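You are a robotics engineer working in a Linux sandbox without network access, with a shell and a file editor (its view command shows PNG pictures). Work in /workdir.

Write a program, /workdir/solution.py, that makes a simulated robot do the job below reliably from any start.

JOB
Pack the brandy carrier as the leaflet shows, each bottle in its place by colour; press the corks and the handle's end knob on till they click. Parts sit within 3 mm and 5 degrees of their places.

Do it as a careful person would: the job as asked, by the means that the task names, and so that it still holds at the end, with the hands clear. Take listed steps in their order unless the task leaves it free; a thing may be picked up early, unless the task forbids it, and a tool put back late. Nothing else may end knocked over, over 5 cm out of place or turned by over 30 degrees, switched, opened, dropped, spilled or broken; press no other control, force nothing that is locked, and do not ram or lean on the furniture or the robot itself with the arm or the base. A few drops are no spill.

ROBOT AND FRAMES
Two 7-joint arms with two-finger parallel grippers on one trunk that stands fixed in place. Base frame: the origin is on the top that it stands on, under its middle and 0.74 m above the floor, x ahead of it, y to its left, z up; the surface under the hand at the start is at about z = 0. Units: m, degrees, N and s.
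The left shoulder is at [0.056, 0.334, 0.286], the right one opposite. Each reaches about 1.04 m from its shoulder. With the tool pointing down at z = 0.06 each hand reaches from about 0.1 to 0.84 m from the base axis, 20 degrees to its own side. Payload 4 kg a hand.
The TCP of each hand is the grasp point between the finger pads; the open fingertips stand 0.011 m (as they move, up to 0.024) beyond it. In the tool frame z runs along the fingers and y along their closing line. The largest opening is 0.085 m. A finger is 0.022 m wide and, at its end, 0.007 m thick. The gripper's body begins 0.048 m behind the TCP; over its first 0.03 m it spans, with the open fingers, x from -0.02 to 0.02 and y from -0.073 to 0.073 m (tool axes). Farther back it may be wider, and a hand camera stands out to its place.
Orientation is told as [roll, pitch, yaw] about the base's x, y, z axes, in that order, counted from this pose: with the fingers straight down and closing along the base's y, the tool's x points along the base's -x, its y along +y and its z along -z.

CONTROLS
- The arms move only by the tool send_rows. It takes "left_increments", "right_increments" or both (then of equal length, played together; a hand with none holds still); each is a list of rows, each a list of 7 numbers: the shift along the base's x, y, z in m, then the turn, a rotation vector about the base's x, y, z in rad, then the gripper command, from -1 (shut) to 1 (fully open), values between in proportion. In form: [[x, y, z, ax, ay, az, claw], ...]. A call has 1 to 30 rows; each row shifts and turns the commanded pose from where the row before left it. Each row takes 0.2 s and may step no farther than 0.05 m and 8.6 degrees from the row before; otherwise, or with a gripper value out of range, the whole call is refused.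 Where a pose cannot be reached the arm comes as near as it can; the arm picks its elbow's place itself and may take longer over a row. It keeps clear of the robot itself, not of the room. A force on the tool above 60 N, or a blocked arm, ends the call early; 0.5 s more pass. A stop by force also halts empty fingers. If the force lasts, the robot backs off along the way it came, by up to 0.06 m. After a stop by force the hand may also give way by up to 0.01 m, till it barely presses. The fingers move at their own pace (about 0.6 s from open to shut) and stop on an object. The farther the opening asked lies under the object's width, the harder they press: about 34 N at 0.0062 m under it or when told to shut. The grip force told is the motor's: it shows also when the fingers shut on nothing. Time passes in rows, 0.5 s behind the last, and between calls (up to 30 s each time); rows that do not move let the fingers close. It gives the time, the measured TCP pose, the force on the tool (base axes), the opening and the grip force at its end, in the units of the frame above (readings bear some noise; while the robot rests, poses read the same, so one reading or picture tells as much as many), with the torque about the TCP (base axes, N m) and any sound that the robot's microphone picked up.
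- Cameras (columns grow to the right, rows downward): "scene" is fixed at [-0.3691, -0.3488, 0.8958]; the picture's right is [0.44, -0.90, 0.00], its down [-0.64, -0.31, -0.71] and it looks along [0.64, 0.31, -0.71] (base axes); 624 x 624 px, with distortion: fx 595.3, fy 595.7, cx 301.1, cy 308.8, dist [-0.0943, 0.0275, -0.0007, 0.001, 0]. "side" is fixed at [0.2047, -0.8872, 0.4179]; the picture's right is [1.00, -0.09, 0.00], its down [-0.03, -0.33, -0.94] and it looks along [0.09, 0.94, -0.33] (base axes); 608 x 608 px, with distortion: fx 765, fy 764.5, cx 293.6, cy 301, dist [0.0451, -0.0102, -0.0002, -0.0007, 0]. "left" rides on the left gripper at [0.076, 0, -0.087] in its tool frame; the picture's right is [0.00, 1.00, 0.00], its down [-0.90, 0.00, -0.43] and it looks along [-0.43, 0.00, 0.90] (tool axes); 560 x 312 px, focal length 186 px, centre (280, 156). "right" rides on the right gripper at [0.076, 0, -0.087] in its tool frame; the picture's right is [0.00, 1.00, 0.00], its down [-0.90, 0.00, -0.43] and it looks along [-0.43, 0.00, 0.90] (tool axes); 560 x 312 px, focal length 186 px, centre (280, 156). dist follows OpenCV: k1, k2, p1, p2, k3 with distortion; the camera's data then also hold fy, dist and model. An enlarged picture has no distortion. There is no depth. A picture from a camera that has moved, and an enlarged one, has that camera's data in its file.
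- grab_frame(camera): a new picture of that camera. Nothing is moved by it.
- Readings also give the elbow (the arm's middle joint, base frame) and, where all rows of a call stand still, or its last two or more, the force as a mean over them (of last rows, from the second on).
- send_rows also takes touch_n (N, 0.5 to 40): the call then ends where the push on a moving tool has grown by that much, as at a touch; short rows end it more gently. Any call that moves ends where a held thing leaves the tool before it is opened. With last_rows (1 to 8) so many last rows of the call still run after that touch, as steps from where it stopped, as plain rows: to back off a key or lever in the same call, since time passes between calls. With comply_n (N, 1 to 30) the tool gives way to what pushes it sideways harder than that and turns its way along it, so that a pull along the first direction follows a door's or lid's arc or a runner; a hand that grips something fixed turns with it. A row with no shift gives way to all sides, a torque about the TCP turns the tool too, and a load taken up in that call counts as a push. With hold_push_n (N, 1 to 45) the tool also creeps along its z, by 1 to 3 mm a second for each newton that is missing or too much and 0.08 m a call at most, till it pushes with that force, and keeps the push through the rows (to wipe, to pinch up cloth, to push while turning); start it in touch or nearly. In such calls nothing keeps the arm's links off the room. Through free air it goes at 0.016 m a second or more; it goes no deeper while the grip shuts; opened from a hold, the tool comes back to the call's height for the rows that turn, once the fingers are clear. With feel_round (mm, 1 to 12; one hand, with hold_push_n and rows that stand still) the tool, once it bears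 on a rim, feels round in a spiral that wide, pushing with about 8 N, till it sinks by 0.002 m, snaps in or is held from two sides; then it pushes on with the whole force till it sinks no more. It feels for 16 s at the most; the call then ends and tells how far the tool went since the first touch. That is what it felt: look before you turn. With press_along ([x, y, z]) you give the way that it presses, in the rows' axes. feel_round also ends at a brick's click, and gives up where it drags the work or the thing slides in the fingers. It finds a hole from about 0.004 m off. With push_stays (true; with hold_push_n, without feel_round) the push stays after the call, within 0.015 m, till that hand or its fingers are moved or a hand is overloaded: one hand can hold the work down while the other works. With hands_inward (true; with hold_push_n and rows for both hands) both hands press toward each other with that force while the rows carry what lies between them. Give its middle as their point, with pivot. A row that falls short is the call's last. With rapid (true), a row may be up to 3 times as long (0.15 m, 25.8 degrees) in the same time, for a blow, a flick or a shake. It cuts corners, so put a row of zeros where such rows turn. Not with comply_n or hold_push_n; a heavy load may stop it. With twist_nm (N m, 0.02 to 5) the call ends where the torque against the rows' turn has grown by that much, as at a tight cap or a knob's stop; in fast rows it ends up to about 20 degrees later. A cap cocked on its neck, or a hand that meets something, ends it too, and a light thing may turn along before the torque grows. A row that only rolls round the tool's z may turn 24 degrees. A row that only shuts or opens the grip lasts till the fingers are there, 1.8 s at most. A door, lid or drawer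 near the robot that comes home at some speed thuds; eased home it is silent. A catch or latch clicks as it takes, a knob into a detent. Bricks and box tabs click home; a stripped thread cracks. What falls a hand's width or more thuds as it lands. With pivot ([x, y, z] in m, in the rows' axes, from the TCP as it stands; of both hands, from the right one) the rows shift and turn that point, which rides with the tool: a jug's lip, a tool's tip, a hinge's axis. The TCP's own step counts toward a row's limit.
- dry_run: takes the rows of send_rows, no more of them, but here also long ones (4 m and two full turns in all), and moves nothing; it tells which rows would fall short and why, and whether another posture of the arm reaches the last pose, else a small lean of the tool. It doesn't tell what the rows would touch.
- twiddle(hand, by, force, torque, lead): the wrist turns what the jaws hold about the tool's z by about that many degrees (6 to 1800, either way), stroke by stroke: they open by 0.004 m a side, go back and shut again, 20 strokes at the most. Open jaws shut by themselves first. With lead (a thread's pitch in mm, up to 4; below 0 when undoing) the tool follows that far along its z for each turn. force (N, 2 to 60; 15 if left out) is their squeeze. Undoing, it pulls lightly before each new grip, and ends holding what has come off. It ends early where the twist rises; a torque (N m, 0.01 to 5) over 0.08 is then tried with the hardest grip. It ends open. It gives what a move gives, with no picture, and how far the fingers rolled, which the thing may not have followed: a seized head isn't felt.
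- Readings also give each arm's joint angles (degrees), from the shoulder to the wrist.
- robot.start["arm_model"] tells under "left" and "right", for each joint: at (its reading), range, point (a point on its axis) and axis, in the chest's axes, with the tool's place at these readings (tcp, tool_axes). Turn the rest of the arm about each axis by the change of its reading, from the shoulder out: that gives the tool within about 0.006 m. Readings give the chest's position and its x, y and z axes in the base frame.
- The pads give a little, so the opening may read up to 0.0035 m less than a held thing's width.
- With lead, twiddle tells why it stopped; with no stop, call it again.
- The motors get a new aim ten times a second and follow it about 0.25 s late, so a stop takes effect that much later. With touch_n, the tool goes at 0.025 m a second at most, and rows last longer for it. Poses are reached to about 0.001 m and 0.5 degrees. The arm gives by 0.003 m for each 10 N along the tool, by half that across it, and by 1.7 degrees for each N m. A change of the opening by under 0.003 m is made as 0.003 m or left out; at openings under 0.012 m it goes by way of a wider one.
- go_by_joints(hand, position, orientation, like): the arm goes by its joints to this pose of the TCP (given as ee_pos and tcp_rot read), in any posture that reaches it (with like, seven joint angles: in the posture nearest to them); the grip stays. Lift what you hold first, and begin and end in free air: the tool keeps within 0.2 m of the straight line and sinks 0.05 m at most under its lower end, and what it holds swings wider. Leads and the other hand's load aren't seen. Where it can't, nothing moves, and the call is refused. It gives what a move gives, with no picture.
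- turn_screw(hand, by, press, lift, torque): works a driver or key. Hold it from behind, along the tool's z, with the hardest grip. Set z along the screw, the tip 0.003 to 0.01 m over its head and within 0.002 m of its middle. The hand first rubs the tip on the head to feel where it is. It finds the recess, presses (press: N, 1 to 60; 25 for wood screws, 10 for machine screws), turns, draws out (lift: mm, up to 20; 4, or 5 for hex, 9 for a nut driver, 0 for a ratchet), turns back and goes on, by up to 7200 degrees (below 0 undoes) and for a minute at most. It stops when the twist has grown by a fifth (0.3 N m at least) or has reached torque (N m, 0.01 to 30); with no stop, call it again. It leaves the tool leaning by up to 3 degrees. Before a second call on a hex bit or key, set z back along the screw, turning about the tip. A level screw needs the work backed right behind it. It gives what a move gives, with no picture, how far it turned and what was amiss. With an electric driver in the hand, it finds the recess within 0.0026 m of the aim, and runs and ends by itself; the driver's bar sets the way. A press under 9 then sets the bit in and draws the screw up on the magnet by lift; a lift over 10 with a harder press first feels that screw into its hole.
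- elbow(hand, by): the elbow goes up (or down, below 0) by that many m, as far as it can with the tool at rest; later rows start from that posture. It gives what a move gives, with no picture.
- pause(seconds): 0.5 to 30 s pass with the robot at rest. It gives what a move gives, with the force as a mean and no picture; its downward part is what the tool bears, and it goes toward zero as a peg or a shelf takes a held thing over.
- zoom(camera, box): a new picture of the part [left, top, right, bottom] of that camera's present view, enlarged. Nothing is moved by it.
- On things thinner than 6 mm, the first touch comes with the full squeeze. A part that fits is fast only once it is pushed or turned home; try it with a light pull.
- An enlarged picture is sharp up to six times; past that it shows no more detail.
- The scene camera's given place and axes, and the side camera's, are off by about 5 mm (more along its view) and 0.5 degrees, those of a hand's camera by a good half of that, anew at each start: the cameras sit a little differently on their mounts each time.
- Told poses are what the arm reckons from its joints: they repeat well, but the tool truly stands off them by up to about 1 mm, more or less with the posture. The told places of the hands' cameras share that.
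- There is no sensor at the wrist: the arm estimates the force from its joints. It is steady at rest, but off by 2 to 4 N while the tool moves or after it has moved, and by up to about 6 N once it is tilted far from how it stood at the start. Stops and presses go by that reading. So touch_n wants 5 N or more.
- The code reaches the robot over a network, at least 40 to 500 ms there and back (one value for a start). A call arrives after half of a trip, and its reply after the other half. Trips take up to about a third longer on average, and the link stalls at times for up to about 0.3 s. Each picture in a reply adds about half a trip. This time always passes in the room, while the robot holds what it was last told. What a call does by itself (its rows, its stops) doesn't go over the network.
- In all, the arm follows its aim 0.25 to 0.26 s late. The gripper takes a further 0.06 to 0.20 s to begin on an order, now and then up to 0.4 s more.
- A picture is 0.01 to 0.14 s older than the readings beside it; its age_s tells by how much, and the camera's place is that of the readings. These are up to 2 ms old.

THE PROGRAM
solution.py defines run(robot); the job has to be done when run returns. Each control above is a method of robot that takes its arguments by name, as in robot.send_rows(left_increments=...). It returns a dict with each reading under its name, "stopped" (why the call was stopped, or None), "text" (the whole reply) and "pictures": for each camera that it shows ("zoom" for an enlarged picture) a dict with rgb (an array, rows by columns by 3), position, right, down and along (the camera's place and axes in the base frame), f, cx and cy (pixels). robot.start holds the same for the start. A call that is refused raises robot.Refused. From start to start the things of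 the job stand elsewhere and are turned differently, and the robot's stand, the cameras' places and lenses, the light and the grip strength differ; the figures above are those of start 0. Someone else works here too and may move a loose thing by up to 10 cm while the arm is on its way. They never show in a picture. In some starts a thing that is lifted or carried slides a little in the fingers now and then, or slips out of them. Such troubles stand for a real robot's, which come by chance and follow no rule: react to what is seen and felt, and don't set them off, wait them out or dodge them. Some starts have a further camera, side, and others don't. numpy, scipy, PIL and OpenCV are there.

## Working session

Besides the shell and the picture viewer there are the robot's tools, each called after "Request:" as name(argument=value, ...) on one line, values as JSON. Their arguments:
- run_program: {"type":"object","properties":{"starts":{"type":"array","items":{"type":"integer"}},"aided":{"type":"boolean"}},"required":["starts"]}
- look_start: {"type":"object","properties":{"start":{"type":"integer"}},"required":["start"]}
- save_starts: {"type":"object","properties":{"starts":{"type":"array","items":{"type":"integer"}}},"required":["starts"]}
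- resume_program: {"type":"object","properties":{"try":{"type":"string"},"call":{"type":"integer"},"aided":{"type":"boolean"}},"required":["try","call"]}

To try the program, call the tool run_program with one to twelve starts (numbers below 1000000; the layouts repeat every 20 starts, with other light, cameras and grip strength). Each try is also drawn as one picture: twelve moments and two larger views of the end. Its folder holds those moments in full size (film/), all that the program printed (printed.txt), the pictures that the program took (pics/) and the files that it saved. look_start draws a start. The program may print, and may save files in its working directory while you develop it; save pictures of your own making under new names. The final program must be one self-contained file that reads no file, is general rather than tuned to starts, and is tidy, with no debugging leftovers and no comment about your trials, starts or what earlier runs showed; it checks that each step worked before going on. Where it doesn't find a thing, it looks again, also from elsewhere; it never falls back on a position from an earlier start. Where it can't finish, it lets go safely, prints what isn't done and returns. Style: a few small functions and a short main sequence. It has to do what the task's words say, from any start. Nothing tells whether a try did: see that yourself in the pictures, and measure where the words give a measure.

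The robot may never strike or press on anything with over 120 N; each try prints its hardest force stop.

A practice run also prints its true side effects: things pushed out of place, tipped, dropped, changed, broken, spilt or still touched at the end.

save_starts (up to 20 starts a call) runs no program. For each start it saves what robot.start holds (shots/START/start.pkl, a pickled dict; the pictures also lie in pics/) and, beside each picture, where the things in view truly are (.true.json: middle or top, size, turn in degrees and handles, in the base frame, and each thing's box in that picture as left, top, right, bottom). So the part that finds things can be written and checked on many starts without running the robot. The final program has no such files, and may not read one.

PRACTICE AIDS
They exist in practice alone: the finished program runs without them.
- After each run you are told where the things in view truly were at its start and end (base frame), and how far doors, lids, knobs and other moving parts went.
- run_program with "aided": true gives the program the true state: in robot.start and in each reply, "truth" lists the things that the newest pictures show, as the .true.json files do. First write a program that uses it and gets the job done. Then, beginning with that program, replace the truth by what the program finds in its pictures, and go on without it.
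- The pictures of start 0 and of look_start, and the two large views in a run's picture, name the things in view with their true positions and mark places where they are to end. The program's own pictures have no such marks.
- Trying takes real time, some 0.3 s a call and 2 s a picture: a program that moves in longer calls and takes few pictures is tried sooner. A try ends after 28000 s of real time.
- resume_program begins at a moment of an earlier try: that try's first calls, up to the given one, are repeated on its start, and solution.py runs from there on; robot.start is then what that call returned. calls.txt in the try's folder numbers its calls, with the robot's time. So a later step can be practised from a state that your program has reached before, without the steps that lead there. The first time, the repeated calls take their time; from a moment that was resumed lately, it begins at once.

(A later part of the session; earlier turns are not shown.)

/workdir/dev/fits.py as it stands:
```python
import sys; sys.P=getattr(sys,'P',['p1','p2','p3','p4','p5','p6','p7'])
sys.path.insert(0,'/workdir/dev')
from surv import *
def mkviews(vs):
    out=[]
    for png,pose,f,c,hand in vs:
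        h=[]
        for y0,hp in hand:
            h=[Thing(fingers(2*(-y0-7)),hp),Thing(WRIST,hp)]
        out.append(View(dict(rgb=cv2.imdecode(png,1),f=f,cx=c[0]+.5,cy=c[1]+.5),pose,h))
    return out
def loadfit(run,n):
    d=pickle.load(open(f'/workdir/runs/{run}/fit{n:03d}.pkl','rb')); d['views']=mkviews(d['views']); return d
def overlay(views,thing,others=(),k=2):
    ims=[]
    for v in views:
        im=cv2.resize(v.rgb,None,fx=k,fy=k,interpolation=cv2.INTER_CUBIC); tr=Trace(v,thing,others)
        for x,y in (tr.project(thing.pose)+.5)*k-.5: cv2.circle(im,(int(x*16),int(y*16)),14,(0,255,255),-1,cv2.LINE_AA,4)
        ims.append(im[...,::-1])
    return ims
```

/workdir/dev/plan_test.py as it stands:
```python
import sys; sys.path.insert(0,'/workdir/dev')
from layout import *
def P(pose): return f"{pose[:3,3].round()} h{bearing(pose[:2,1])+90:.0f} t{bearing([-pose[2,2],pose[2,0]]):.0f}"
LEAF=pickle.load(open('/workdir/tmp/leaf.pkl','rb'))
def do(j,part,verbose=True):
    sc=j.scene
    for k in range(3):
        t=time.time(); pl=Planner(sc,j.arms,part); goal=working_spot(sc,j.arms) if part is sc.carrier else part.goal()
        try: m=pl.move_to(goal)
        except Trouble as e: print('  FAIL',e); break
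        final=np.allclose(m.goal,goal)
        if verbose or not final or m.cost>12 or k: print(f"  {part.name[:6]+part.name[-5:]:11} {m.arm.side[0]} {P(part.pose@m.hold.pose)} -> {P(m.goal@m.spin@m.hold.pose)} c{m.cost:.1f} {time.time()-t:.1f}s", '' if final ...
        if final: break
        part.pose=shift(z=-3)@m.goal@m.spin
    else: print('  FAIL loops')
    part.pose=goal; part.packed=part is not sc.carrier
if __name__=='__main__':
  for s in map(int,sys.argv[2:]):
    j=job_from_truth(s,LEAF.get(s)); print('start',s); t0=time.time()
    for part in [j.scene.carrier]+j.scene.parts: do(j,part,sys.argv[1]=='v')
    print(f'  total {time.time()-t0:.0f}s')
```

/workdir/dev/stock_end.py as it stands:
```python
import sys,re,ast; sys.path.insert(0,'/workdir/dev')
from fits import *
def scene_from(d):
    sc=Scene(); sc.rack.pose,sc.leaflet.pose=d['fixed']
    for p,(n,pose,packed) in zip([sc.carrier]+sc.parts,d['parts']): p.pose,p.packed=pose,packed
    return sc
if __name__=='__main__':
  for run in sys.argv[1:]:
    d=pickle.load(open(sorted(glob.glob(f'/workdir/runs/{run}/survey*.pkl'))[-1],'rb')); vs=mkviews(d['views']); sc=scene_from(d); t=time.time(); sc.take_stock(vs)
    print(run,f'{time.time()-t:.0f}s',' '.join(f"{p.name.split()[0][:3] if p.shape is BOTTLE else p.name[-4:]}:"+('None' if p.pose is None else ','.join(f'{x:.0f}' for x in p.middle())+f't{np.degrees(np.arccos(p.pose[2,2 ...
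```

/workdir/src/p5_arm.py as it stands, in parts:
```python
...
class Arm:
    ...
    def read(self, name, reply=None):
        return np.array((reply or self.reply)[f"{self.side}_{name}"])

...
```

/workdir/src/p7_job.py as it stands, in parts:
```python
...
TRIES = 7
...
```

View /workdir/tmp/m.jpg

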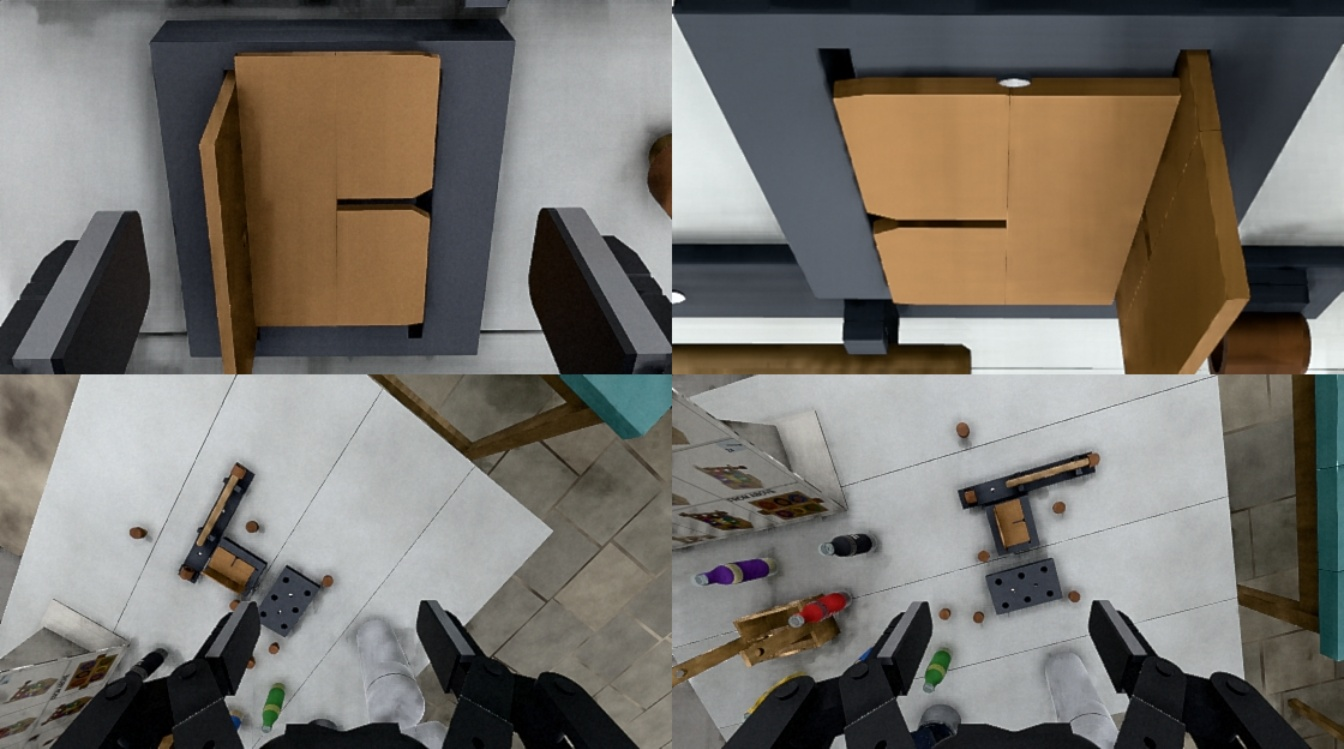

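```bash
cd /workdir; cat > dev/brief.sh <<'E'
#!/bin/bash
# brief.sh RUN from to : only the decisions of a log
awk -v a="$2" -v b="$3" '$0~a{f=1} f&&$0~b&&n++>0{exit} f{print; n++}' /workdir/runs/$1/log.txt | grep -E "^  plan|^  -> |^drag|^TROUBLE in (take|advance|set_down|check|drag|insert|examine|move_to)|^set_down|^insert|^RESULT|^DROP|hold_push|^TROUBLE in fetch: (no|the .* not to be)" | sed -E "s/ cpu [0-9.]+//; s/ +/ /g; s/\[ /[/g; s/ \]/]/g; s/array//g; s/TROUBLE in/!!/; s/\.[0-9]+ / /g; s/\.[0-9]+\]/]/g; s/err.*//" | cut -c1-${4:-120}
E
chmod +x dev/brief.sh; dev/brief.sh 017_start300 DROPPED "missed" ; echo; dev/brief.sh 017_start305 DROPPED "RESULT" | head -60
```

```text
DROPPED left card at [343. -123 180] h-0 t-14 from [319. -124. 4.]
 -> (([327., -126., 37.]), 'z', ([-0.19, 0. , 0]), 'y', ([0., 1., -0.]))
 plan7 left pick [344 -125 72] h-0 t-4 put [504 321 63] h-0 t-15 c3.7
insert left left card 
!! advance: the left hand stopped on its way: stopped in row 13 (left hand): the force on the tool changed by as much as
!! insert: the left hand stopped on its way: stopped in row 13 (left hand): the force on the tool changed by as much as 
set_down left 
 -> (([329., -102., 20.]), 'z', ([0.01, 1. , -0]), 'y', ([0.01, 0.02, 1.]))
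 plan9 left pick [286 -101 40] h-0 t44 put [254 105 88] h-45 t-45 c37.0

DROPPED left card at [357 -227 239] h-5 t15 from [369. -224. 4.]
 -> (([362., -253., 15.]), 'z', ([-0. , -0.85, -0]), 'y', ([-0. , -0.53, 0]))
drag left card 
 352 r n1 {'hold_push_n': 10} -> [354 -289 27] h0 t-29 
 -> (([362., -254., 15.]), 'z', ([-0. , -0.87, -0]), 'y', ([-0.01, -0.49, 0]))
drag left card 
 404 r n1 {'hold_push_n': 10} -> [380 -285 27] h0 t-30 
 -> (([362., -255., 15.]), 'z', ([0. , -0.87, -0]), 'y', ([-0.01, -0.49, 0]))
drag left card 
 456 r n1 {'hold_push_n': 10} -> [379 -285 27] h0 t-30 
 -> (([362., -256., 14.]), 'z', ([-0. , -0.88, -0]), 'y', ([-0. , -0.48, 0]))
drag left card 
 508 r n1 {'hold_push_n': 10} -> [379 -286. 27] h-0 t-30 
 -> (([362., -256., 14.]), 'z', ([0. , -0.89, -0]), 'y', ([-0.01, -0.46, 0]))
drag left card 
 560 r n1 {'hold_push_n': 10} -> [380 -287 26] h0 t-30 
 -> (([362., -256., 14.]), 'z', ([-0. , -0.89, -0]), 'y', ([-0. , -0.45, 0]))
drag left card 
 613 r n1 {'hold_push_n': 10} -> [381 -287 27] h0 t-30 
 -> (([362., -257., 14.]), 'z', ([0. , -0.89, -0]), 'y', ([-0. , -0.45, 0]))
drag left card 
 664 r n1 {'hold_push_n': 10} -> [381 -288 28.] h0 t-30 
 -> (([363., -258., 14.]), 'z', ([-0. , -0.89, -0]), 'y', ([-0. , -0.45, 0]))
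!! fetch: no hold suits the left card
 -> (([362., -259., 14.]), 'z', ([-0. , -0.89, -0]), 'y', ([-0. , -0.46, 0]))
drag left card 
 852 r n1 {'hold_push_n': 10} -> [381 -291 27] h60 t-29 
 -> (([363., -260., 13.]), 'z', ([0. , -0.89, -0]), 'y', ([-0.01, -0.45, 0]))
drag left card 
 904 r n1 {'hold_push_n': 10} -> [382. -292 27] h60 t-29 
 -> (([364., -261., 13.]), 'z', ([0. , -0 , -0]), 'y', ([-0. , -0.44, 0]))
drag left card 
 955 r n1 {'hold_push_n': 10} -> [330 -263 40] h60 t-29 
 -> (([337., -263., 13.]), 'z', ([-0.01, -0.91, -0]), 'y', ([-0. , -0.42, 0]))
drag left card 
 999 r n1 {'hold_push_n': 10} -> [366 -289. 27] h60 t-30 
 -> (([338., -263., 13.]), 'z', ([-0. , -0.91, -0]), 'y', ([0. , -0.41, 0]))
drag left card 
 1051 r n1 {'hold_push_n': 10} -> [367 -289 27] h60 t-30 
 -> (([339., -264., 12.]), 'z', ([0.01, -0.92, -0]), 'y', ([-0. , -0 , 0]))
drag left card 
 1103 r n1 {'hold_push_n': 10} -> [367 -290 28] h60 t-29 
 -> (([341., -265., 12.]), 'z', ([0. , -0.92, -0]), 'y', ([-0. , -0 , 0]))
drag left card 
 1157 r n1 {'hold_push_n': 10} -> [370 -290 27] h60 t-30 
 -> (([342., -265., 12.]), 'z', ([-0. , -0.92, -0]), 'y', ([-0. , -0 , 0]))
!! fetch: no hold suits the left card
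 -> (([343., -263., 13.]), 'z', ([-0. , -0.92, -0]), 'y', ([-0.01, -0 , 0]))
drag left card 
 1335 r n1 {'hold_push_n': 10} -> [218 -296 27] h30 t-29 
 -> None
!! fetch: the left card is not to be seen
 -> (([330., -266., 12.]), 'z', ([-0. , -0.92, -0]), 'y', ([-0. , -0 , 0]))
drag left card 
 1512 r n1 {'hold_push_n': 10} -> [204 -299. 28] h29 t-30 
 -> None
!! fetch: the left card is not to be seen
 -> (([325., -272., 3.]), 'z', ([-0.16, -0.99, 0.]), 'y', ([0., 0., 1.]))
drag left card 
 1689 r n1 {'hold_push_n': 10} -> [245. -363 30] h-0 t-29 
```

```bash
cd /workdir; grep -n -A9 "^drag" runs/017_start305/log.txt | head -11 | cut -c1-220; echo; grep -n -B12 "TROUBLE in advance" runs/017_start300/log.txt | head -14 | cut -c1-200; echo; dev/brief.sh 017_start305 DROPPED "RESULT" | tail -n +61 | head -40
```

```text
102:drag left card 
103-  337.4 l n28  -> [260.2 490.4 380.2] h39.7 t9.9 err[ 0.2  0.4  0.2 -0.3 -0.1 -0.3] F[-0.  2. -0.] w10.0 g0 e30   
104-  339.4 r n1  -> [ 260.4 -488.9  379.5] h-40.0 t10.0 err[-0.4  0.8 -0.3 -0.3 -0.2 -0. ] F[-0.  1. -1.] w0.0 g28 e46   
105-  346.1 r n22  -> [ 374.3 -253.9   66.1] h0.1 t-30.4 err[ 0.2 -0.6  0.  -0.2  0.4  0.1] F[-0.  1. -1.] w0.0 g29 e16   
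106-  348.7 r n1 {'touch_n': 7} -> [ 374.5 -254.2   46. ] h0.1 t-30.2 err[ 0.2 -0.3 29.8  0.  -0.2  0. ] F[-0. -1.  1.] w0.0 g28 e16  stopped in row 1: the force on the tool changed by as mu 
107-  352.1 r n1 {'hold_push_n': 10} -> [ 354.1 -289.9   27.9] h0.2 t-29.9 err[-10.    2.9 -18.1   0.4  -0.3   0. ] F[ 2.  6. 11.] w0.0 g28 e14   
108-  354.4 r n2  -> [ 361.5 -295.3   92. ] h-0.4 t-30.0 err[-2.2 -3.4 -4.1 -0.3  0.  -0.4] F[ 1. -0. -1.] w0.0 g28 e11   
109-examine left card
110-  355.9 r n1  -> [ 361.5 -295.3   91.8] h-0.4 t-30.1 err[ 0.   0.  -0.2  0.   0.1 -0. ] F[ 1. -0. -2.] w85.2 g0 e11   
111-  359.3 r n10  -> [ 409.4 -278.7  172.4] h-29.6 t-25.1 err[ 0.6  0.1  0.2 -0.   0.1  0.4] F[ 0.  0. -1.] w85.2 g0 e3   
--

137-  fit17 left card share 0.92 d[ 2.91  0.83  0.21 -0.   -0.   -0.25] at [ 334.11 -124.92   12.94] yaw -0.4 cpu 0.1
138-  428.5 l n3 {'touch_n': 7} -> [ 347.5 -124.2   71.7] h-0.2 t-3.9 err[ 0.1  0.6 -0.7  0.1 -0.3  0.3] F[-0. -1. -0.] w26.9 g0 e22   
139-  430.0 l n1  -> [ 347.9 -124.1   71.8] h-0.5 t-4.2 err[ 0.4  0.1  0.1 -0.1  0.3 -0.3] F[-0.  0. -0.] w2.9 g22 e22   
140-insert left left card 
141-  440.9 l n42  -> [503.6 320.8 239.6] h-0.5 t-14.7 err[-0.6 -0.5  0.4 -0.  -0.   0. ] F[ 1. -1.  0.] w2.9 g22 e20   
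142-  fit18 carrier share 0.56 d[-0.05  0.42  0.42  0.    0.    0.93] at [480.2  299.02   0.42] yaw -89.6 cpu 0.6
143-  fit19 carrier share 0.55 d[-0.29  0.29  0.1   0.    0.    1.2 ] at [480.07 299.27   0.1 ] yaw -89.3 cpu 0.6
144-  fit20 left card share 0.79 d[-0.35 -0.01 -0.2  -0.05  0.01  0.19] at [478.79 320.33 185.36] yaw -0.8 cpu 0.2
145-  fit21 left card share 0.83 d[-1.64 -0.03  2.   -0.09  0.8   0.13] at [477.74 320.31 183.23] yaw -0.7 cpu 0.3
146-  444.9 l n1  -> [504.4 321.6 239.1] h0.7 t-14.6 err[-0.1 -0.1 -0.3 -0.1 -0.1  0.1] F[ 1. -2.  1.] w2.9 g23 e21   
147-advance left left card   
148-  448.4 l n1 {'touch_n': 7} -> [504.3 322.2 184.2] h0.6 t-16.2 err[-1.   0.5 64.2 -0.2 -1.5  0. ] F[-0.  1.  3.] w2.9 g22 e22  stopped in row 1: the force on the tool changed by as mu 
149:TROUBLE in advance: the left hand stopped on its way: stopped in row 13 (left hand): the force on the tool changed by as much as was asked; the commanded pose now lies on the row's line, as far al

 -> (([261., -348., 2.]), 'z', ([-0.57, -0.82, 0.]), 'y', ([0., 0., 1.]))
 plan9 right pick [295 -372 22] h-34 t-45 put [385 -25 88] h-45 t45 c31.3
!! take: the fingers do not get round the left card
 -> (([261., -348., 2.]), 'z', ([-0.56, -0.83, 0.]), 'y', ([0., 0., 1.]))
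drag left card 
 1881 r n1 {'hold_push_n': 10} -> [340 -324 30] h29 t-30 
 -> (([337., -330., 2.]), 'z', ([-0.53, -0.85, 0.]), 'y', ([0., 0., 1.]))
 plan11 right pick [372 -352 22] h-31 t-45 put [385 -25 88] h-45 t45 c32.4
set_down right 
 plan12 left pick [375 -64 76] h45 t45 put [216 -23 62] h225 t-45 c10.6
set_down left 
 plan13 left pick [222 -17 55] h225 t-15 put [544 23 63] h-0 t-15 c4.8
insert left left card 
```

```bash
cd /workdir; dev/brief.sh 017_start302 DROPPED "RESULT" | head -8;  grep -n -B5 "do not get round" runs/017_start302/log.txt | head -6 | cut -c1-200; for s in 303 313 317 318; do echo "== $s"; dev/brief.sh 017_start$s "DROPPED right" "RESULT" | head -34; done
```

```text
DROPPED left card at [375 61 240] h0 t-15 from [419. -175. 4.]
 -> (([403., 56., 44.]), 'z', ([0.02, 1. , 0]), 'y', ([-0.97, -0.01, 0]))
drag left card 
 513 l n1 {'hold_push_n': 10} -> [442 44 27] h-60 t-15 
 -> (([435., 60., -0.]), 'z', ([0., 1., 0.]), 'y', ([-0., -0., 1.]))
 plan7 right pick [457 60 18] h179 t0 put [224 -15 23] h45 t0 c39.5
set_down right 
 plan8 left pick [210 -29 21] h45 t45 put [225 -14 88] h225 t-45 c22.7
182-  624.1 elbow right -> e84 [ 260.4 -490.3  379. ] h-39.9 t9.8 time: 624.1 None
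183-  625.5 l n1  -> [260.2 489.9 379.8] h39.9 t9.9 err[ 0.2 -0.1 -0.3 -0.1  0.1  0. ] F[1. 0. 1.] w74.4 g0 e57   
184-  638.9 l n49  -> [210.6 -29.5  66.1] h44.9 t45.3 err[ 0.5  0.3 -0.6  0.3 -0.1 -0.1] F[2. 0. 2.] w74.4 g0 e18   
185-  fit25 left card share 0.87 d[ 1.07  1.66 -1.8   0.    0.    0.15] at [223.35  19.3   -0.3 ] yaw 45.1 cpu 0.2
186-  643.3 l n3 {'touch_n': 7} -> [211.1 -28.6  26. ] h45.1 t44.8 err[-0.2 -0.3  6.1 -0.3 -0.  -0.1] F[2. 2. 4.] w74.4 g0 e15  stopped in row 1: the force on the tool changed by as mu 
187:TROUBLE in take: the fingers do not get round the left card
== 303
DROPPED right card at [364 118 237] h-0 t-14 from [420. -25. 4.]
 -> None
 -> (([425., 174., 1.]), 'z', ([1. , 0.09, 0.]), 'y', ([-0., -0., 1.]))
drag right card 
 520 l n1 {'hold_push_n': 10} -> [463 153 28] h-30 t-15 
 -> (([456., 156., 1.]), 'z', ([1. , 0.1, 0.]), 'y', ([-0., -0., 1.]))
drag right card 
 569 l n1 {'hold_push_n': 10} -> [469 123 29] h60 t-14 
 -> (([463., 119., 1.]), 'z', ([1. , 0.09, 0.]), 'y', ([-0., -0., 1.]))
 plan8 left pick [461 141 19] h95 t0 put [584 64 23] h225 t0 c40.9
set_down left 
!! set_down: the left hand stopped on its way: stopped in row 4 (left hand): the held thing left the tool; the commanded
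 -> (([420., 100., 1.]), 'z', ([-1. , -0.08, 0.]), 'y', ([0., 0., 1.]))
drag right card 
 759 l n1 {'hold_push_n': 10} -> [443 64 29.] h-30 t-15 
 -> (([439., 70., 2.]), 'z', ([-1. , -0.07, 0.]), 'y', ([0., 0., 1.]))
 plan10 right pick [440 47 21] h94 t0 put [600. -302. 23] h90 t0 c42.2
!! take: the fingers missed the right card
 -> (([437., 69., 1.]), 'z', ([-1. , -0.08, 0.]), 'y', ([0., 0., 1.]))
 plan12 right pick [439 47 19] h94 t0 put [600. -302. 23] h90 t0 c40.3
!! take: the fingers missed the right card
 -> (([442., 71., 1.]), 'z', ([-1. , -0.08, 0.]), 'y', ([0., 0., 1.]))
 plan14 right pick [443 48 19] h94 t0 put [600. -302. 23] h90 t0 c39.9
!! take: the fingers missed the right card
 -> (([445., 71., 1.]), 'z', ([-1. , -0.08, 0.]), 'y', ([0., 0., 1.]))
 plan16 right pick [447 49 20] h94 t0 put [600. -302. 23] h90 t0 c37.4
set_down right 
 plan17 left pick [600. -237 21] h270 t45 put [585 -54 88] h225 t-45 c20.9
set_down left 
 plan18 right pick [575 -15 76] h135 t-45 put [306 117 67] h-0 t45 c9.6
insert right right card 
== 313
DROPPED right card at [457 -131 239] h82 t-24 from [420. -275. 5.]
 -> None
 -> (([424., -165., 2.]), 'z', ([-0.97, 0.23, 0.]), 'y', ([0., -0., 1.]))
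 plan18 right pick [429 -143 20] h76 t0 put [455 -104 23] h45 t0 c36.7
set_down right 
 plan19 left pick [410 -149 21] h45 t45 put [305 -14 88] h225 t-45 c21.2
set_down left 
 plan20 right pick [344 -24 76] h-45 t-45 put [306. 197 67] h0 t45 c11.6
!! take: the right card is not where it was
 -> (([285., -36., -0.]), 'z', ([0.71, -0.71, 0.]), 'y', ([-0., 0., 1.]))
 plan22 left pick [269 -52. 19.] h224 t0 put [375 -24 23] h45 t0 c43.0
set_down left 
 plan23 left pick [330 -69 21] h45 t45 put [579 -120. 88] h180 t-45 c26.3
set_down left 
 plan24 right pick [600. -154 76] h90 t45 put [600. -153 62] h270 t-45 c11.4
!! take: the right card is not where it was
 -> (([550., -121., 2.]), 'z', ([0., -1., 0.]), 'y', ([-0., 0., 1.]))
 plan26 left pick [507 -120 21] h180 t-45 put [465 -134 88] h45 t45 c27.5
set_down left 
 plan27 right pick [455 -95 76] h135 t-45 put [503 -143 62] h135 t45 c12.8
!! take: the right card is not where it was
 -> (([514., -87., 2.]), 'z', ([-0.71, 0 , 0.]), 'y', ([0., -0., 1.]))
 plan29 left pick [484 -117 22.] h45 t45 put [579 -120. 88] h180 t-45 c24.1
set_down left 
 plan30 right pick [600. -154 76] h270 t-45 put [503 -143 62] h135 t45 c11.9
set_down right 
 plan31 right pick [462 -102 55] h-45 t15 put [363 198. 63] h180 t15 c5.6
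insert right right card 
== 317
DROPPED right card at [417 -172 240] h0 t-14 from [418. -229. 5.]
 -> (([411., -163., 2.]), 'z', ([0.02, 1. , 0.]), 'y', ([-0., -0., 1.]))
drag right card 
 1196 r n1 {'hold_push_n': 10} -> [408 -123 30] h29 t-14 
 -> (([403., -131., 1.]), 'z', ([0.02, 1. , 0.]), 'y', ([-0., -0., 1.]))
 plan17 right pick [425 -131 20] h-0 t0 put [415 -104 23] h45 t0 c47.7
set_down right 
 plan18 left pick [370 -149 21] h45 t45 put [385 -134 88] h225 t-45 c32.5
set_down left 
 plan19 right pick [424 -144 76] h-45 t-45 put [600. -233 62] h90 t45 c9.0
set_down right 
 plan20 right pick [600. -224 55] h90 t15 put [304. -22. 63] h180 t15 c3.3
insert right right card 
== 318
DROPPED right card at [455 -204 238] h-0 t-14 from [420. -225. 4.]
 -> (([437., -194., 19.]), 'z', ([0.24, 0.96, -0]), 'y', ([-0.01, 0.13, 0]))
 plan18 right pick [415 -186 37] h-14 t2 put [338. -80. 23] h-0 t0 c51.2
set_down right 
 plan19 left pick [317 -80. 21] h180 t-45 put [345 -94 88] h45 t45 c33.0
set_down left 
 plan20 right pick [384 -104 76] h-45 t-45 put [600. -33 62] h90 t45 c9.7
set_down right 
 plan21 right pick [600. -24 55] h90 t15 put [505 -1 63] h179 t15 c3.8
insert right right card 
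```

```bash
cd /workdir; grep -n -B3 "TROUBLE in take: the fingers missed" runs/017_start303/log.txt | cut -c1-170 | grep -v TROUBLE; grep -B6 "TROUBLE in set_down" runs/017_start303/log.txt | cut -c1-170;  for s in 309 314; do awk '/DROPPED right/{f=1} f' runs/017_start$s/log.txt | grep -E "recognise|stock[0-9]" | sed -E "s/\[\('carrier.*\('right card'/(right/; s/, \('red bottle.*//" | cut -c1-200 | head -7; done
```

```text
286-  fit37 right card share 0.95 d[-0.5  -1.09  0.48  0.   -0.    0.11] at [463.38  70.5    2.49] yaw -85.9 cpu 0.1
287-  818.4 r n3 {'touch_n': 7} -> [440.1  46.7  22.3] h94.0 t-0.0 err[ 0.1 -0.1  0.7 -0.   0.1 -0.1] F[1. 2. 4.] w74.4 g0 e55   
288-  820.1 r n1  -> [439.9  48.1  27.8] h94.0 t0.1 err[-0.2  1.4  5.5  0.1 -0.2 -0. ] F[ 1.  1. 12.] w0.0 g26 e56   
--
332-  fit40 right card share 0.89 d[ 1.15 -0.69  1.75  0.    0.    0.08] at [463.47  70.72   2.36] yaw -85.5 cpu 0.1
333-  962.9 r n3 {'touch_n': 7} -> [440.5  47.1  22. ] h94.5 t-0.2 err[ 0.3  0.3  0.6 -0.2 -0.2  0. ] F[1. 1. 2.] w73.9 g0 e70   
334-  964.6 r n1  -> [440.7  48.5  27.6] h94.7 t0.2 err[ 0.2  1.4  5.6  0.4 -0.2  0.2] F[-0.  0. 13.] w0.0 g27 e70   
--
378-  fit43 right card share 0.94 d[ 0.34 -1.1   1.38  0.    0.    0.03] at [467.39  71.54   2.23] yaw -85.5 cpu 0.1
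379-  1117.0 r n3 {'touch_n': 7} -> [444.1  47.3  21.9] h94.5 t-0.2 err[-0.1 -0.4  0.6 -0.2 -0.2  0. ] F[0. 0. 4.] w74.9 g1 e43   
380-  1118.4 r n1  -> [444.2  49.1  28.1] h94.5 t0.3 err[0.1 1.8 6.2 0.5 0.1 0. ] F[-2.  0. 13.] w0.0 g26 e44   
  613.4 l n22  -> [461.2 141.5  64.9] h95.5 t-0.1 err[ 0.   0.3 -0.  -0.1  0.2  0.2] F[-0.  0. -1.] w73.9 g0 e44   
  fit33 right card share 0.96 d[-0.06 -1.17  0.25 -0.   -0.    0.01] at [438.24 115.79   1.12] yaw 95.3 cpu 0.1
  616.5 l n3 {'touch_n': 7} -> [461.3 140.1  20.2] h95.1 t0.1 err[ 0.2  0.1  0.1  0.1  0.  -0.2] F[0. 1. 0.] w73.9 g0 e42   
  618.2 l n1  -> [461.1 139.8  21.3] h95.1 t-0.0 err[-0.2 -0.3  1.1 -0.1 -0.  -0. ] F[-0.  1.  2.] w49.9 g36 e42   
set_down left 
  619.9 l n37  -> [460.9 140.  129.5] h95.2 t0.2 err[-123.5   75.6   75.9    0.2    0.1 -129.8] F[-0.  1. -1.] w0.7 g3 e45  stopped in row 4: the held thing left the tool
TROUBLE in set_down: the left hand stopped on its way: stopped in row 4 (left hand): the held thing left the tool; the commanded pose is now the measured one
  fit28 recognise right card [(0.3, 0, 0, [452.0, -142.0, 0.0]), (0.3, 0, 0, [452.0, -142.0, 0.0]), (0.3, 90, -91, [453.0, -114.0, 43.0]), (0.29, 90, 89, [452.0, -166.0, 43.0])] cpu 41
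  stock7 (right, [248.0, -201.0], 90)
  fit30 recognise right card [(0.26, 78, 143, [316.0, -212.0, 28.0]), (0.25, 78, 147, [318.0, -210.0, 34.0]), (0.23, 95, -21, [275.0, -192.0, 43.0]), (0.22, 68, -110, [295.0, -178.0, 43.0])] cpu 56
  stock8 (right, [243.0, -197.0], 90)
  fit32 recognise right card [(0.24, 86, -177, [315.0, -217.0, 35.0]), (0.24, 98, 47, [270.0, -238.0, 42.0]), (0.23, 87, -128, [305.0, -202.0, 36.0]), (0.22, 103, 45, [264.0, -233.0, 47.0])] cpu 53
  stock9 (right, [546.0, -312.0], 90)
  fit34 recognise right card [(0.27, 87, -7, [540.0, -308.0, 49.0]), (0.25, 82, 159, [600.0, -333.0, 38.0]), (0.24, 95, -53, [539.0, -295.0, 48.0]), (0.24, 82, 160, [602.0, -330.0, 46.0])] cpu 54
  fit28 recognise right card [(0.39, 95, -88, [375.0, 136.0, 48.0]), (0.39, 116, -97, [383.0, 112.0, 54.0]), (0.37, 95, -91, [384.0, 136.0, 46.0]), (0.34, 86, 96, [377.0, 86.0, 46.0])] cpu 43
  stock7 (right, [379.0, -24.0], 90)
  fit30 recognise right card [(0.33, 90, -90, [400.0, -23.0, 43.0]), (0.29, 90, -90, [407.0, -23.0, 51.0]), (0.27, 66, 165, [426.0, -42.0, 41.0]), (0.27, 63, -139, [416.0, -28.0, 41.0])] cpu 34
  stock8 (right, [375.0, -24.0], 90)
  fit32 recognise right card [(0.48, 104, -9, [381.0, -32.0, 51.0]), (0.38, 94, -177, [437.0, -35.0, 31.0]), (0.36, 81, 162, [419.0, -48.0, 28.0]), (0.32, 95, 9, [370.0, -40.0, 42.0])] cpu 32
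  stock9 (right, [683.0, -115.0], 90)
  fit34 recognise right card [(0.19, 97, -85, [654.0, -71.0, 42.0]), (0.17, 96, -98, [664.0, -44.0, 44.0]), (0.16, 86, -85, [651.0, -75.0, 41.0]), (0.15, 88, -177, [700.0, -83.0, 41.0])] cpu 42
```

```bash
cd /workdir; for r in 010_start4 011_start12 011_start5 012_start19 012_start35 014_start105 014_start109 014_start115 014_start118 017_start306 017_start301; do echo $r; grep -E -B3 "the held thing left" runs/$r/log.txt | grep -E "^  [0-9]" | sed -E 's/err.*\] F/F/; s/ +/ /g' | cut -c1-130; done
```

```text
010_start4
 125.6 l n1 {'touch_n': 7} -> [ 390.4 -124.1 58.4] h179.8 t-25.0 F[-1. -1. -2.] w26.4 g0 e100 
 126.8 l n1 -> [ 390.4 -124.2 58.5] h179.8 t-25.0 F[-1. -2. -2.] w2.9 g33 e100 
 128.0 l n24 -> [ 390.3 -124.9 162.5] h179.8 t-24.9 F[ 2. -1. -3.] w0.0 g31 e102 stopped in row 4: the held thing left the tool; t
 906.2 l n2 -> [502.3 -34. 90.1] h-89.1 t0.1 F[-2. -1. 2.] w32.3 g0 e117 
 908.6 l n1 {'touch_n': 7} -> [501.4 -33.6 46.1] h-88.6 t-0.0 F[ 0. -1. 2.] w32.3 g0 e120 
 909.8 l n1 -> [501.7 -34.3 49.3] h-88.6 t-0.3 F[-2. 0. 6.] w18.5 g38 e121 
 910.8 l n31 -> [501.3 -34. 102.7] h-88.6 t-0.4 F[-0. 1. -2.] w0.0 g31 e116 stopped in row 2: the held thing left the tool; the co
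011_start12
 1009.6 l n3 {'touch_n': 7} -> [ 110.3 -231.8 34.9] h60.0 t-20.1 F[-1. 1. 1.] w48.0 g0 e65 
 1011.0 l n1 -> [ 110.6 -231.6 35. ] h60.0 t-20.2 F[-1. 0. 1.] w24.0 g21 e66 
 1015.0 l n37 -> [ 93.6 -181.6 260.7] h33.9 t-19.9 F[ 0. -0. -0.] w0.0 g11 e70 stopped in row 1: the held thing left the tool; the
011_start5
 519.9 l n3 {'touch_n': 7} -> [425.4 151.5 121.9] h-29.7 t-0.2 F[-0. -0. -1.] w45.7 g0 e2 
 521.4 l n1 -> [425.4 151.5 122.3] h-29.7 t-0.1 F[ 0. -0. -1.] w20.5 g37 e2 
 522.7 l n13 -> [425.6 151.3 222.5] h-29.7 t0.1 F[ 0. 0. -3.] w0.0 g28 e1 stopped in row 4: the held thing left the tool; the comm
 679.9 l n3 {'touch_n': 7} -> [353.8 329.7 125.1] h0.2 t-10.0 F[-1. 1. 1.] w44.6 g0 e7 
 681.3 l n1 -> [353.7 329.8 125. ] h0.2 t-10.0 F[-1. 1. 1.] w20.5 g37 e7 
 682.9 l n25 -> [354.1 329.7 231.1] h0.2 t-9.8 F[-1. -1. -3.] w0.0 g19 e2 stopped in row 4: the held thing left the tool; the comm
012_start19
 291.0 l n3 {'touch_n': 7} -> [415.3 253. 123. ] h-15.1 t-0.0 F[ 0. -0. -0.] w45.2 g0 e18 
 292.2 l n1 -> [415.5 252.8 123. ] h-15.2 t0.2 F[-0. 0. 0.] w20.4 g38 e18 
 293.4 l n13 -> [415.1 252.8 214. ] h-15.1 t0.4 F[ 0. -0. -2.] w0.0 g30 e14 stopped in row 4: the held thing left the tool; the co
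012_start35
 154.2 r n3 {'touch_n': 7} -> [ 347.6 -175.1 61.1] h0.2 t3.9 F[-0. -1. 1.] w27.5 g0 e25 
 155.6 r n1 -> [ 347.6 -175.1 61. ] h0.2 t4.0 F[-0. -1. 1.] w2.9 g36 e24 
 160.5 r n28 -> [341.9 -9.8 239.6] h107.1 t3.9 F[ 1. -1. -1.] w0.0 g32 e76 stopped in row 2: the held thing left the tool; the com
014_start105
 354.5 l n3 {'touch_n': 7} -> [425.2 153.7 123.8] h-75.0 t10.0 F[-0. 0. 2.] w45.6 g0 e64 
 356.3 l n1 -> [425.1 153.8 124. ] h-74.9 t10.0 F[-1. 0. 2.] w20.7 g36 e64 
 357.6 l n13 -> [425. 154.3 216.4] h-74.9 t10.2 F[-1. -0. 1.] w0.0 g23 e50 stopped in row 4: the held thing left the tool; the com
014_start109
 222.6 r n3 {'touch_n': 7} -> [ 443.9 -275.2 60.2] h0.1 t-14.9 F[-1. -2. 1.] w27.0 g0 e4 
 223.7 r n1 -> [ 444. -275.2 60.4] h0.1 t-14.9 F[-1. -2. 1.] w2.7 g17 e4 
 225.2 r n13 -> [ 443.7 -275.5 164.8] h0.1 t-14.7 F[ 1. -1. -1.] w0.0 g18 e4 stopped in row 4: the held thing left the tool; the c
014_start115
 197.3 r n3 {'touch_n': 7} -> [ 394.5 -124. 60.6] h0.3 t-15.0 F[-1. 1. 1.] w26.8 g0 e25 
 198.4 r n1 -> [ 394.5 -124. 60.6] h0.3 t-15.0 F[-1. 0. 1.] w2.9 g20 e25 
 200.9 r n13 -> [381.9 -73.8 240.6] h0.2 t-15.0 F[-0. 1. 2.] w0.0 g20 e21 stopped in row 1: the held thing left the tool; the comm
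014_start118
 865.0 l n3 {'touch_n': 7} -> [ 121.4 -225.9 38.5] h45.3 t-19.9 F[-2. -2. 1.] w48.1 g0 e96 
 866.1 l n1 -> [ 121.5 -225.9 38.6] h45.3 t-19.9 F[-1. -2. 1.] w23.9 g42 e96 
 869.0 l n34 -> [ 127.5 -172.5 222.8] h16.7 t-20.1 F[1. 1. 1.] w0.0 g35 e109 stopped in row 1: the held thing left the tool; the c
017_start306
 353.7 r n3 {'touch_n': 7} -> [ 401.7 -186.7 64. ] h177.7 t-7.8 F[ 0. -1. 0.] w27.6 g0 e67 
 354.7 r n1 -> [ 401.7 -186.6 64.2] h177.7 t-7.8 F[ 0. -1. 0.] w2.8 g30 e66 
 355.9 r n31 -> [ 402. -185.2 172.8] h177.9 t-7.7 F[ 0. -1. -1.] w0.0 g29 e73 stopped in row 4: the held thing left the tool; the 
017_start301
 1048.2 l n3 {'touch_n': 7} -> [ 606. -198.8 20.7] h-0.1 t45.2 F[0. 1. 1.] w74.8 g0 e61 
 1049.8 l n1 -> [ 605.7 -199.6 23.3] h-0.3 t45.3 F[1. 0. 2.] w50.0 g34 e61 
 1051.4 l n25 -> [ 605.4 -198.1 153.7] h-0.1 t45.0 F[-1. 1. -0.] w0.0 g25 e35 stopped in row 5: the held thing left the tool; the 
```

```bash
cd /workdir; echo 302; awk '/DROPPED right/{f=1} f' runs/017_start302/log.txt | grep -E "^  plan|^  -> |hold_push|^TROUBLE in (take|fetch)|stock[0-9]|^insert" | sed -E "s/\), \('left card.*//; s/ cpu [0-9.]+//; s/ +/ /g; s/\[ /[/g; s/array//g; s/\.[0-9]+ / /g; s/err.*F/F/" | cut -c1-110 | head -30; echo 311;  awk '/DROPPED right/{f=1} f' runs/017_start311/log.txt | grep -E "^  plan|^  -> |hold_push|^TROUBLE in (take|fetch)|stock[0-9]|^insert" | sed -E "s/\), \('left card.*//; s/ cpu [0-9.]+//; s/ +/ /g; s/\[ /[/g; s/array//g; s/\.[0-9]+ / /g; s/err.*F/F/" | cut -c1-110 | head -12; grep -h "stock" runs/017_start302/log.txt | grep carrier | cut -c1-50 | tr '\n' ' '
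```

```text
302
 -> (([422., -94., 14.]), 'z', ([0. , 0.88, -0.48]), 'y', ([-0.01, 0.48, 0.88]))
 stock20 [('carrier', [340.0, 60.0], 0
 1631 r n1 {'hold_push_n': 10} -> [406 -60 27.1] h29 t-14 F[4. -6. 11.] w0 g29 e38 
 -> (([422., -94., 14.]), 'z', ([0. , 0.88, -0.48]), 'y', ([-0.01, 0.48, 0.88]))
 1687 r n1 {'hold_push_n': 10} -> [406 -59 26.8] h29 t-14 F[4. -5. 8.] w0 g29 e36 
 -> (([422., -94., 14.]), 'z', ([0. , 0.89, -0.46]), 'y', ([-0. , 0.46, 0.89]))
 1743 r n1 {'hold_push_n': 10} -> [405 -59 26.6] h29 t-14 F[4. -6. 8.] w0 g28 e35 
 -> (([422., -93., 14.]), 'z', ([0. , 0.89, -0.46]), 'y', ([-0.01, 0.46, 0.89]))
 1799 r n1 {'hold_push_n': 10} -> [405 -59 27. ] h29 t-14 F[4. -5. 8.] w0 g29 e34 
 -> (([421., -93., 14.]), 'z', ([0. , 0.89, -0.46]), 'y', ([-0.01, 0.46, 0.89]))
 1855 r n1 {'hold_push_n': 10} -> [405. -58 26.6] h29 t-14 F[4. -4. 8.] w0 g28 e34 
 -> (([421., -93., 14.]), 'z', ([0. , 0 , -0.44]), 'y', ([-0.01, 0.44, 0 ]))
 1911 r n1 {'hold_push_n': 10} -> [404 -58 26.9] h29 t-15 F[4. -6. 8.] w0 g29 e33 
 -> (([421., -92., 14.]), 'z', ([0. , 0.89, -0.46]), 'y', ([-0.01, 0.46, 0.89]))
 1966 r n1 {'hold_push_n': 10} -> [404 -58 27.1] h29 t-14 F[5. -6. 10.] w0 g29 e31 
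 -> (([420., -92., 14.]), 'z', ([0. , 0.89, -0.45]), 'y', ([-0. , 0.45, 0.89]))
TROUBLE in fetch: no hold suits the right card
 -> (([421., -92., 14.]), 'z', ([0. , 0.89, -0.46]), 'y', ([0. , 0.46, 0.89]))
 stock21 [('carrier', [340.0, 60.0], 0
 2156 r n1 {'hold_push_n': 10} -> [404 -58 28.3] h-29 t-30 F[2. -1. 0.] w0 g28 e30 
 -> (([419., -90., 13.]), 'z', ([0. , 0 , -0.44]), 'y', ([-0. , 0.44, 0 ]))
 2212 r n1 {'hold_push_n': 10} -> [402 -55 26.8] h-29 t-29 F[3. -0. 0.] w0 g26 e29 
 -> (([418., -88., 12.]), 'z', ([0. , 0 , -0.43]), 'y', ([-0. , 0.43, 0 ]))
 2267 r n1 {'hold_push_n': 10} -> [394 -61 30.5] h-30 t-30 F[2. 1. 1.] w0 g29 e28 
 -> (([418., -88., 13.]), 'z', ([0. , 0 , -0.43]), 'y', ([-0. , 0.43, 0 ]))
 2335 r n1 {'hold_push_n': 10} -> [393 -62 31.8] h-30 t-30 F[2. 0. 1.] w0 g26 e26 
 -> (([415., -87., 12.]), 'z', ([0. , 0.89, -0.45]), 'y', ([0. , 0.45, 0.89]))
 2403 r n1 {'hold_push_n': 10} -> [397 -52 27.4] h-29 t-29 F[3. -0. 1.] w0 g29 e23 
 -> (([414., -84., 12.]), 'z', ([-0. , 0.91, -0.41]), 'y', ([0. , 0.41, 0.91]))
 2470 r n1 {'hold_push_n': 10} -> [397 -50 27.6] h-30 t-30 F[4. 0. 1.] w0 g25 e22 
311
 -> None
 stock19 [('carrier', [340.0, 80.0], 0
 -> None
TROUBLE in fetch: the right card is not to be seen
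 stock20 [('carrier', [380.0, 72.0], 0
 -> None
TROUBLE in fetch: the right card is not to be seen
 stock21 [('carrier', [399.0, 35.0], 0
 -> (([435., -56., 1.]), 'z', ([-0.13, 0.99, 0. ]), 'y', ([0., -0., 1.]))
TROUBLE in fetch: no hand reaches the right card
 -> (([436., -59., 1.]), 'z', ([-0.13, 0.99, 0. ]), 'y', ([0., -0., 1.]))
 stock22 [('carrier', [400.0, 36.0], 0
  stock1 [('carrier', [380.0, 32.0], 0), ('left ca take_stock  carrier   stock3 [('carrier', [418.0, 73.0], 0), ('left ca   stock6 [('carrier', [340.0, 60.0], 0), ('left ca   stock9 [('carrier', [340.0, 60.0], 0), ('left ca   stock11 [('carrier', [340.0, 60.0], 0), ('left c   stock13 [('carrier', [340.0, 60.0], 0), ('left c   stock15 [('carrier', [340.0, 60.0], 0), ('left c   stock17 [('carrier', [340.0, 60.0], 0), ('left c   stock20 [('carrier', [340.0, 60.0], 0), ('left c   stock21 [('carrier', [340.0, 60.0], 0), ('left c   stock22 [('carrier', [387.0, 64.0], 0), ('left c 
```

```bash
cd /workdir; awk '/DROPPED right/{f=1} f' runs/017_start311/log.txt | awk '/stock19/{f=1} /stock21/{exit} f' | grep -vE "^(unwind|  fit)" | sed -E "s/\), \('left card.*//; s/ +/ /g; s/\[ /[/g; s/err.*F/F/" | cut -c1-100 | grep -vE "38[01]\.|379\." | head -30; sed -n '/^def mkviews/,$p' dev/stock_end.py | head -5; cat dev/plan_dbg.py | head -20
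```

```text
 stock19 [('carrier', [340.0, 80.0], 0
examine right card
 1347.4 r n37 -> [355.5 6.4 167.9] h89.6 t-10.0 F[2. -2. 1.] w84.8 g0 e61 
 1348.3 r n1 -> [356.2 7.4 167.6] h90.1 t-10.0 F[2. -2. -1.] w84.8 g0 e62 
 1350.0 r n1 -> [436.5 6.5 167.8] h90.0 t-9.9 F[2. -1. -1.] w84.8 g0 e59 
 1351.7 r n1 -> [395.6 -57.2 178.9] h90.0 t-9.8 F[2. -2. -0.] w84.8 g0 e58 
 -> None
pack right card
fetch right card
TROUBLE in fetch: the right card is not to be seen
TROUBLE in pack: the right card is not to be seen
recover right card
let_go
 1388.3 r n1 -> [395.7 -56.7 178.9] h90.0 t-10.0 F[2. -1. -0.] w84.8 g0 e59 
 1389.2 r n1 -> [395.7 -56.7 178.9] h90.0 t-10.0 F[2. -1. -0.] w84.8 g0 e59 
look_round
take_stock right card
examine right card
 1480.5 r n31 -> [427.5 20.5 168. ] h29.8 t-10.1 F[2. -1. -0.] w84.8 g0 e33 
 1481.4 r n1 -> [427.1 20. 167.8] h29.8 t-10.0 F[2. -2. -0.] w84.8 g0 e33 
 1483.1 r n1 -> [466.7 -50. 167. ] h30.1 t-9.8 F[2. -1. -1.] w84.8 g0 e32 
 1484.8 r n1 -> [392.1 -45.7 179.2] h30.2 t-10.0 F[1. 1. -2.] w84.8 g0 e34 
 -> None
pack right card
fetch right card
TROUBLE in fetch: the right card is not to be seen
TROUBLE in pack: the right card is not to be seen
recover right card
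let_go
 1521.2 r n1 -> [392.7 -45.8 178.3] h30.1 t-10.1 F[2. -0. -3.] w84.8 g0 e34 
import sys; sys.path.insert(0,'/workdir/dev')
from plan_test import *
def loadplan(run,n):
    d=pickle.load(open(f'/workdir/runs/{run}/plan{n:02d}.pkl','rb')); j=Job(R); sc=j.scene
    for a in j.arms: a.pose=a.rest
    sc.rack.pose,sc.leaflet.pose=d['fixed']
    for p,(n_,pose,packed) in zip([sc.carrier]+sc.parts,d['parts']): p.pose,p.packed=pose,packed
    return j,[p for p in [sc.carrier]+sc.parts if p.name==d['part']][0]
def name(t): return getattr(t,'name',None) or {id(RACK):'rack',id(LEAFLET):'leaflet'}.get(id(t.shape)) or ('table','mast','baseR','baseL')[ROOM.index(t)]
def why(j,part,places,arms,slack):
    th=j.scene.things(part)
    for arm in arms:
        for k,h in enumerate(part.kind.holds):
            ch=[[p@s@h.pose for p in places] for s in part.kind.spins]; st=[max(map(arm.strain,c)) for c in ch]; res=[]
            for i in np.argsort(st):
                if st[i]==np.inf: break
                g=room(hand_points(round(h.width+slack)),ch[i]+raised(ch[i][-1],15,35,65,110),th,12); res.append((g.min(),st[i],i,name(th[g.argmin()])))
            if res: g,s_,i,nm=max(res); print(f'   {arm.side[0]} hold{k} {P(ch[i][-1])} strain {s_:.1f} gap {g:.1f} {nm}')
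def diag(j,part):
    k=part.kind; sc=j.scene; arms={sc.rod:j.arms[1:],sc.knob:j.arms[:1]}.get(part,j.arms)
```

```bash
cd /workdir
python3 - <<'E'
import re,glob
for f in sorted(glob.glob('/workdir/runs/017_*/log.txt')):
    L=open(f).read().split('\n')
    for i,l in enumerate(L):
        if re.search(r'plan\d+ .* put \[.* 8[78]\.\d\]',l):
            seg=L[i+1:i+40]; j=next((k for k,x in enumerate(seg) if x.startswith('set_down')),None)
            if j is None or any('TROUBLE' in x for x in seg[:j+6]): continue
            nxt=next((x for x in L[i+j+8:] if re.search(r'fit\d+ .*card',x)),'')
            s=seg[j+1:j+9]; fits=[re.search(r'share (\S+) d\[(.*?)\]',x) for x in s if 'fit' in x]
            t=[x for x in s if 'touch_n' in x][0]
            print(f[-11:-8],'OK ' if float(re.search(r'share (\S+)',nxt)[1])>.5 else 'BAD',[(m[1],[round(float(v),1) for v in m[2].split()][::2]+[round(float(m[2].split()[4]),1)]) for m in fits][1:],re.sub(r' +',' ',t[t.index('->')+3:t.index(' e',t.index(' w'))]))
E
```

```text
301 BAD [('0.91', [-0.2, 1.7, 0.3, 0.3])] [ 580.1 -199.1 85.1] h0.3 t44.3 err[ 0.7 1.1 6.8 0.1 0. -0.1] F[-1. 1. 3.] w50.0 g33
301 BAD [('0.89', [-1.6, 3.5, 0.2, 0.2])] [ 576.7 -199.4 85.6] h179.9 t-45.7 err[ 0.2 0.6 5.9 0.1 -0.4 -0. ] F[-0. 0. 2.] w50.0 g34
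301 BAD [('0.83', [0.2, 2.5, -0.4, -0.4])] [504.3 24.5 86.7] h224.9 t-44.4 err[ 0.1 0.2 6.2 0.1 0.2 -0.1] F[ 0. -1. -0.] w50.0 g34
301 OK  [('0.93', [-0.6, 1.5, 0.4, 0.4])] [535.3 54.5 84.4] h224.9 t44.6 err[ 0.3 -0.1 6.5 0.1 0.1 0.1] F[ 1. -0. 2.] w50.0 g33
302 OK  [('0.88', [-1.2, 3.7, 0.2, 0.2])] [ 600.7 -256.5 83.6] h90.3 t-45.5 err[ 0.5 0.1 4.3 -0.3 -0.1 0.2] F[-3. 2. 7.] w50.0 g36
303 OK  [('0.90', [-1.3, 2.4, 0.1, 0.1])] [584.4 -55.4 85.5] h225.1 t-44.7 err[ 0.4 0.6 6.6 -0.1 0.2 0.1] F[-0. -1. 3.] w49.9 g36
305 OK  [('0.88', [-1.2, 1.8, 0.1, 0.1])] [384.9 -25.9 87.3] h-45.2 t44.8 err[-0.4 -0.3 8.9 0. -0. -0.1] F[ 0. -2. 1.] w50.1 g35Traceback (most recent call last):
  File "<stdin>", line 11, in <module>
TypeError: 'NoneType' object is not subscriptable
```

```bash
cd /workdir; cat > tmp/onend.py <<'E'
import re,glob,sys,numpy as np
for f in sorted(glob.glob(f'/workdir/runs/{sys.argv[1]}_*/log.txt')):
    L=open(f).read().split('\n')
    for i,l in enumerate(L):
        m=re.search(r'plan\d+ (\w+) pick .* t(\S+) put \[ *(\S+) +(\S+) +8[5-9]\.\d*\s*\] h(\S+) t(\S+)',l)
        if m:
            seg=L[i+1:i+40]; j=next((k for k,x in enumerate(seg) if x.startswith('set_down')),None)
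            if j is None or any('TROUBLE' in x for x in seg[:j+6]): continue
            rest=L[i+j+8:]; k,nxt=next(((k,x) for k,x in enumerate(rest) if re.search(r'fit\d+ .*card share',x)),(0,''))
            sh=float(re.search(r'share (\S+)',nxt)[1]); x,y,h,t=map(float,m.groups()[2:]); u=np.array([np.cos(np.radians(h)),np.sin(np.radians(h))])
            c=np.array([x,y])+u*np.sign(t)*20
            out=f"{f[-11:-8]} {m[1][0]} pickt{m[2]} h{h:.0f} t{t:.0f} share {sh}"
            if sh<.5:
                r=next(x for x in rest[k:] if x.startswith('  -> ')); p=re.search(r'array\(\[ *(\S+), +(\S+),',r)
                if p: out+=f" fell along heading {(np.array([float(p[1]),float(p[2])])-c)@u:.0f}"
            print(out)
E
python3 tmp/onend.py 017
```

```text
301 l pickt-45.0 h-0 t45 share 0.22 fell along heading 48
301 l pickt45.0 h180 t-45 share 0.36 fell along heading -47
301 l pickt45.0 h225 t-45 share 0.28 fell along heading -47
301 l pickt-45.0 h225 t45 share 0.98
302 l pickt45.0 h90 t-45 share 0.97
303 l pickt45.0 h225 t-45 share 0.99
305 r pickt-45.0 h-45 t45 share 0.99
305 l pickt-45.0 h-0 t45 share 0.95
305 l pickt45.0 h225 t-45 share 0.24 fell along heading 51
305 r pickt45.0 h135 t-45 share 0.92
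313 l pickt45.0 h225 t-45 share 0.2 fell along heading 50
313 l pickt45.0 h180 t-45 share 0.26 fell along heading 50
313 l pickt-45.0 h45 t45 share 0.21 fell along heading 48
313 l pickt45.0 h180 t-45 share 0.99
317 l pickt45.0 h225 t-45 share 0.83
318 r pickt43.9 h270 t-45 share 0.19 fell along heading 49
318 l pickt-45.0 h45 t45 share 0.19 fell along heading -49
318 l pickt-45.0 h45 t45 share 0.98
318 l pickt-45.0 h45 t45 share 0.95
```

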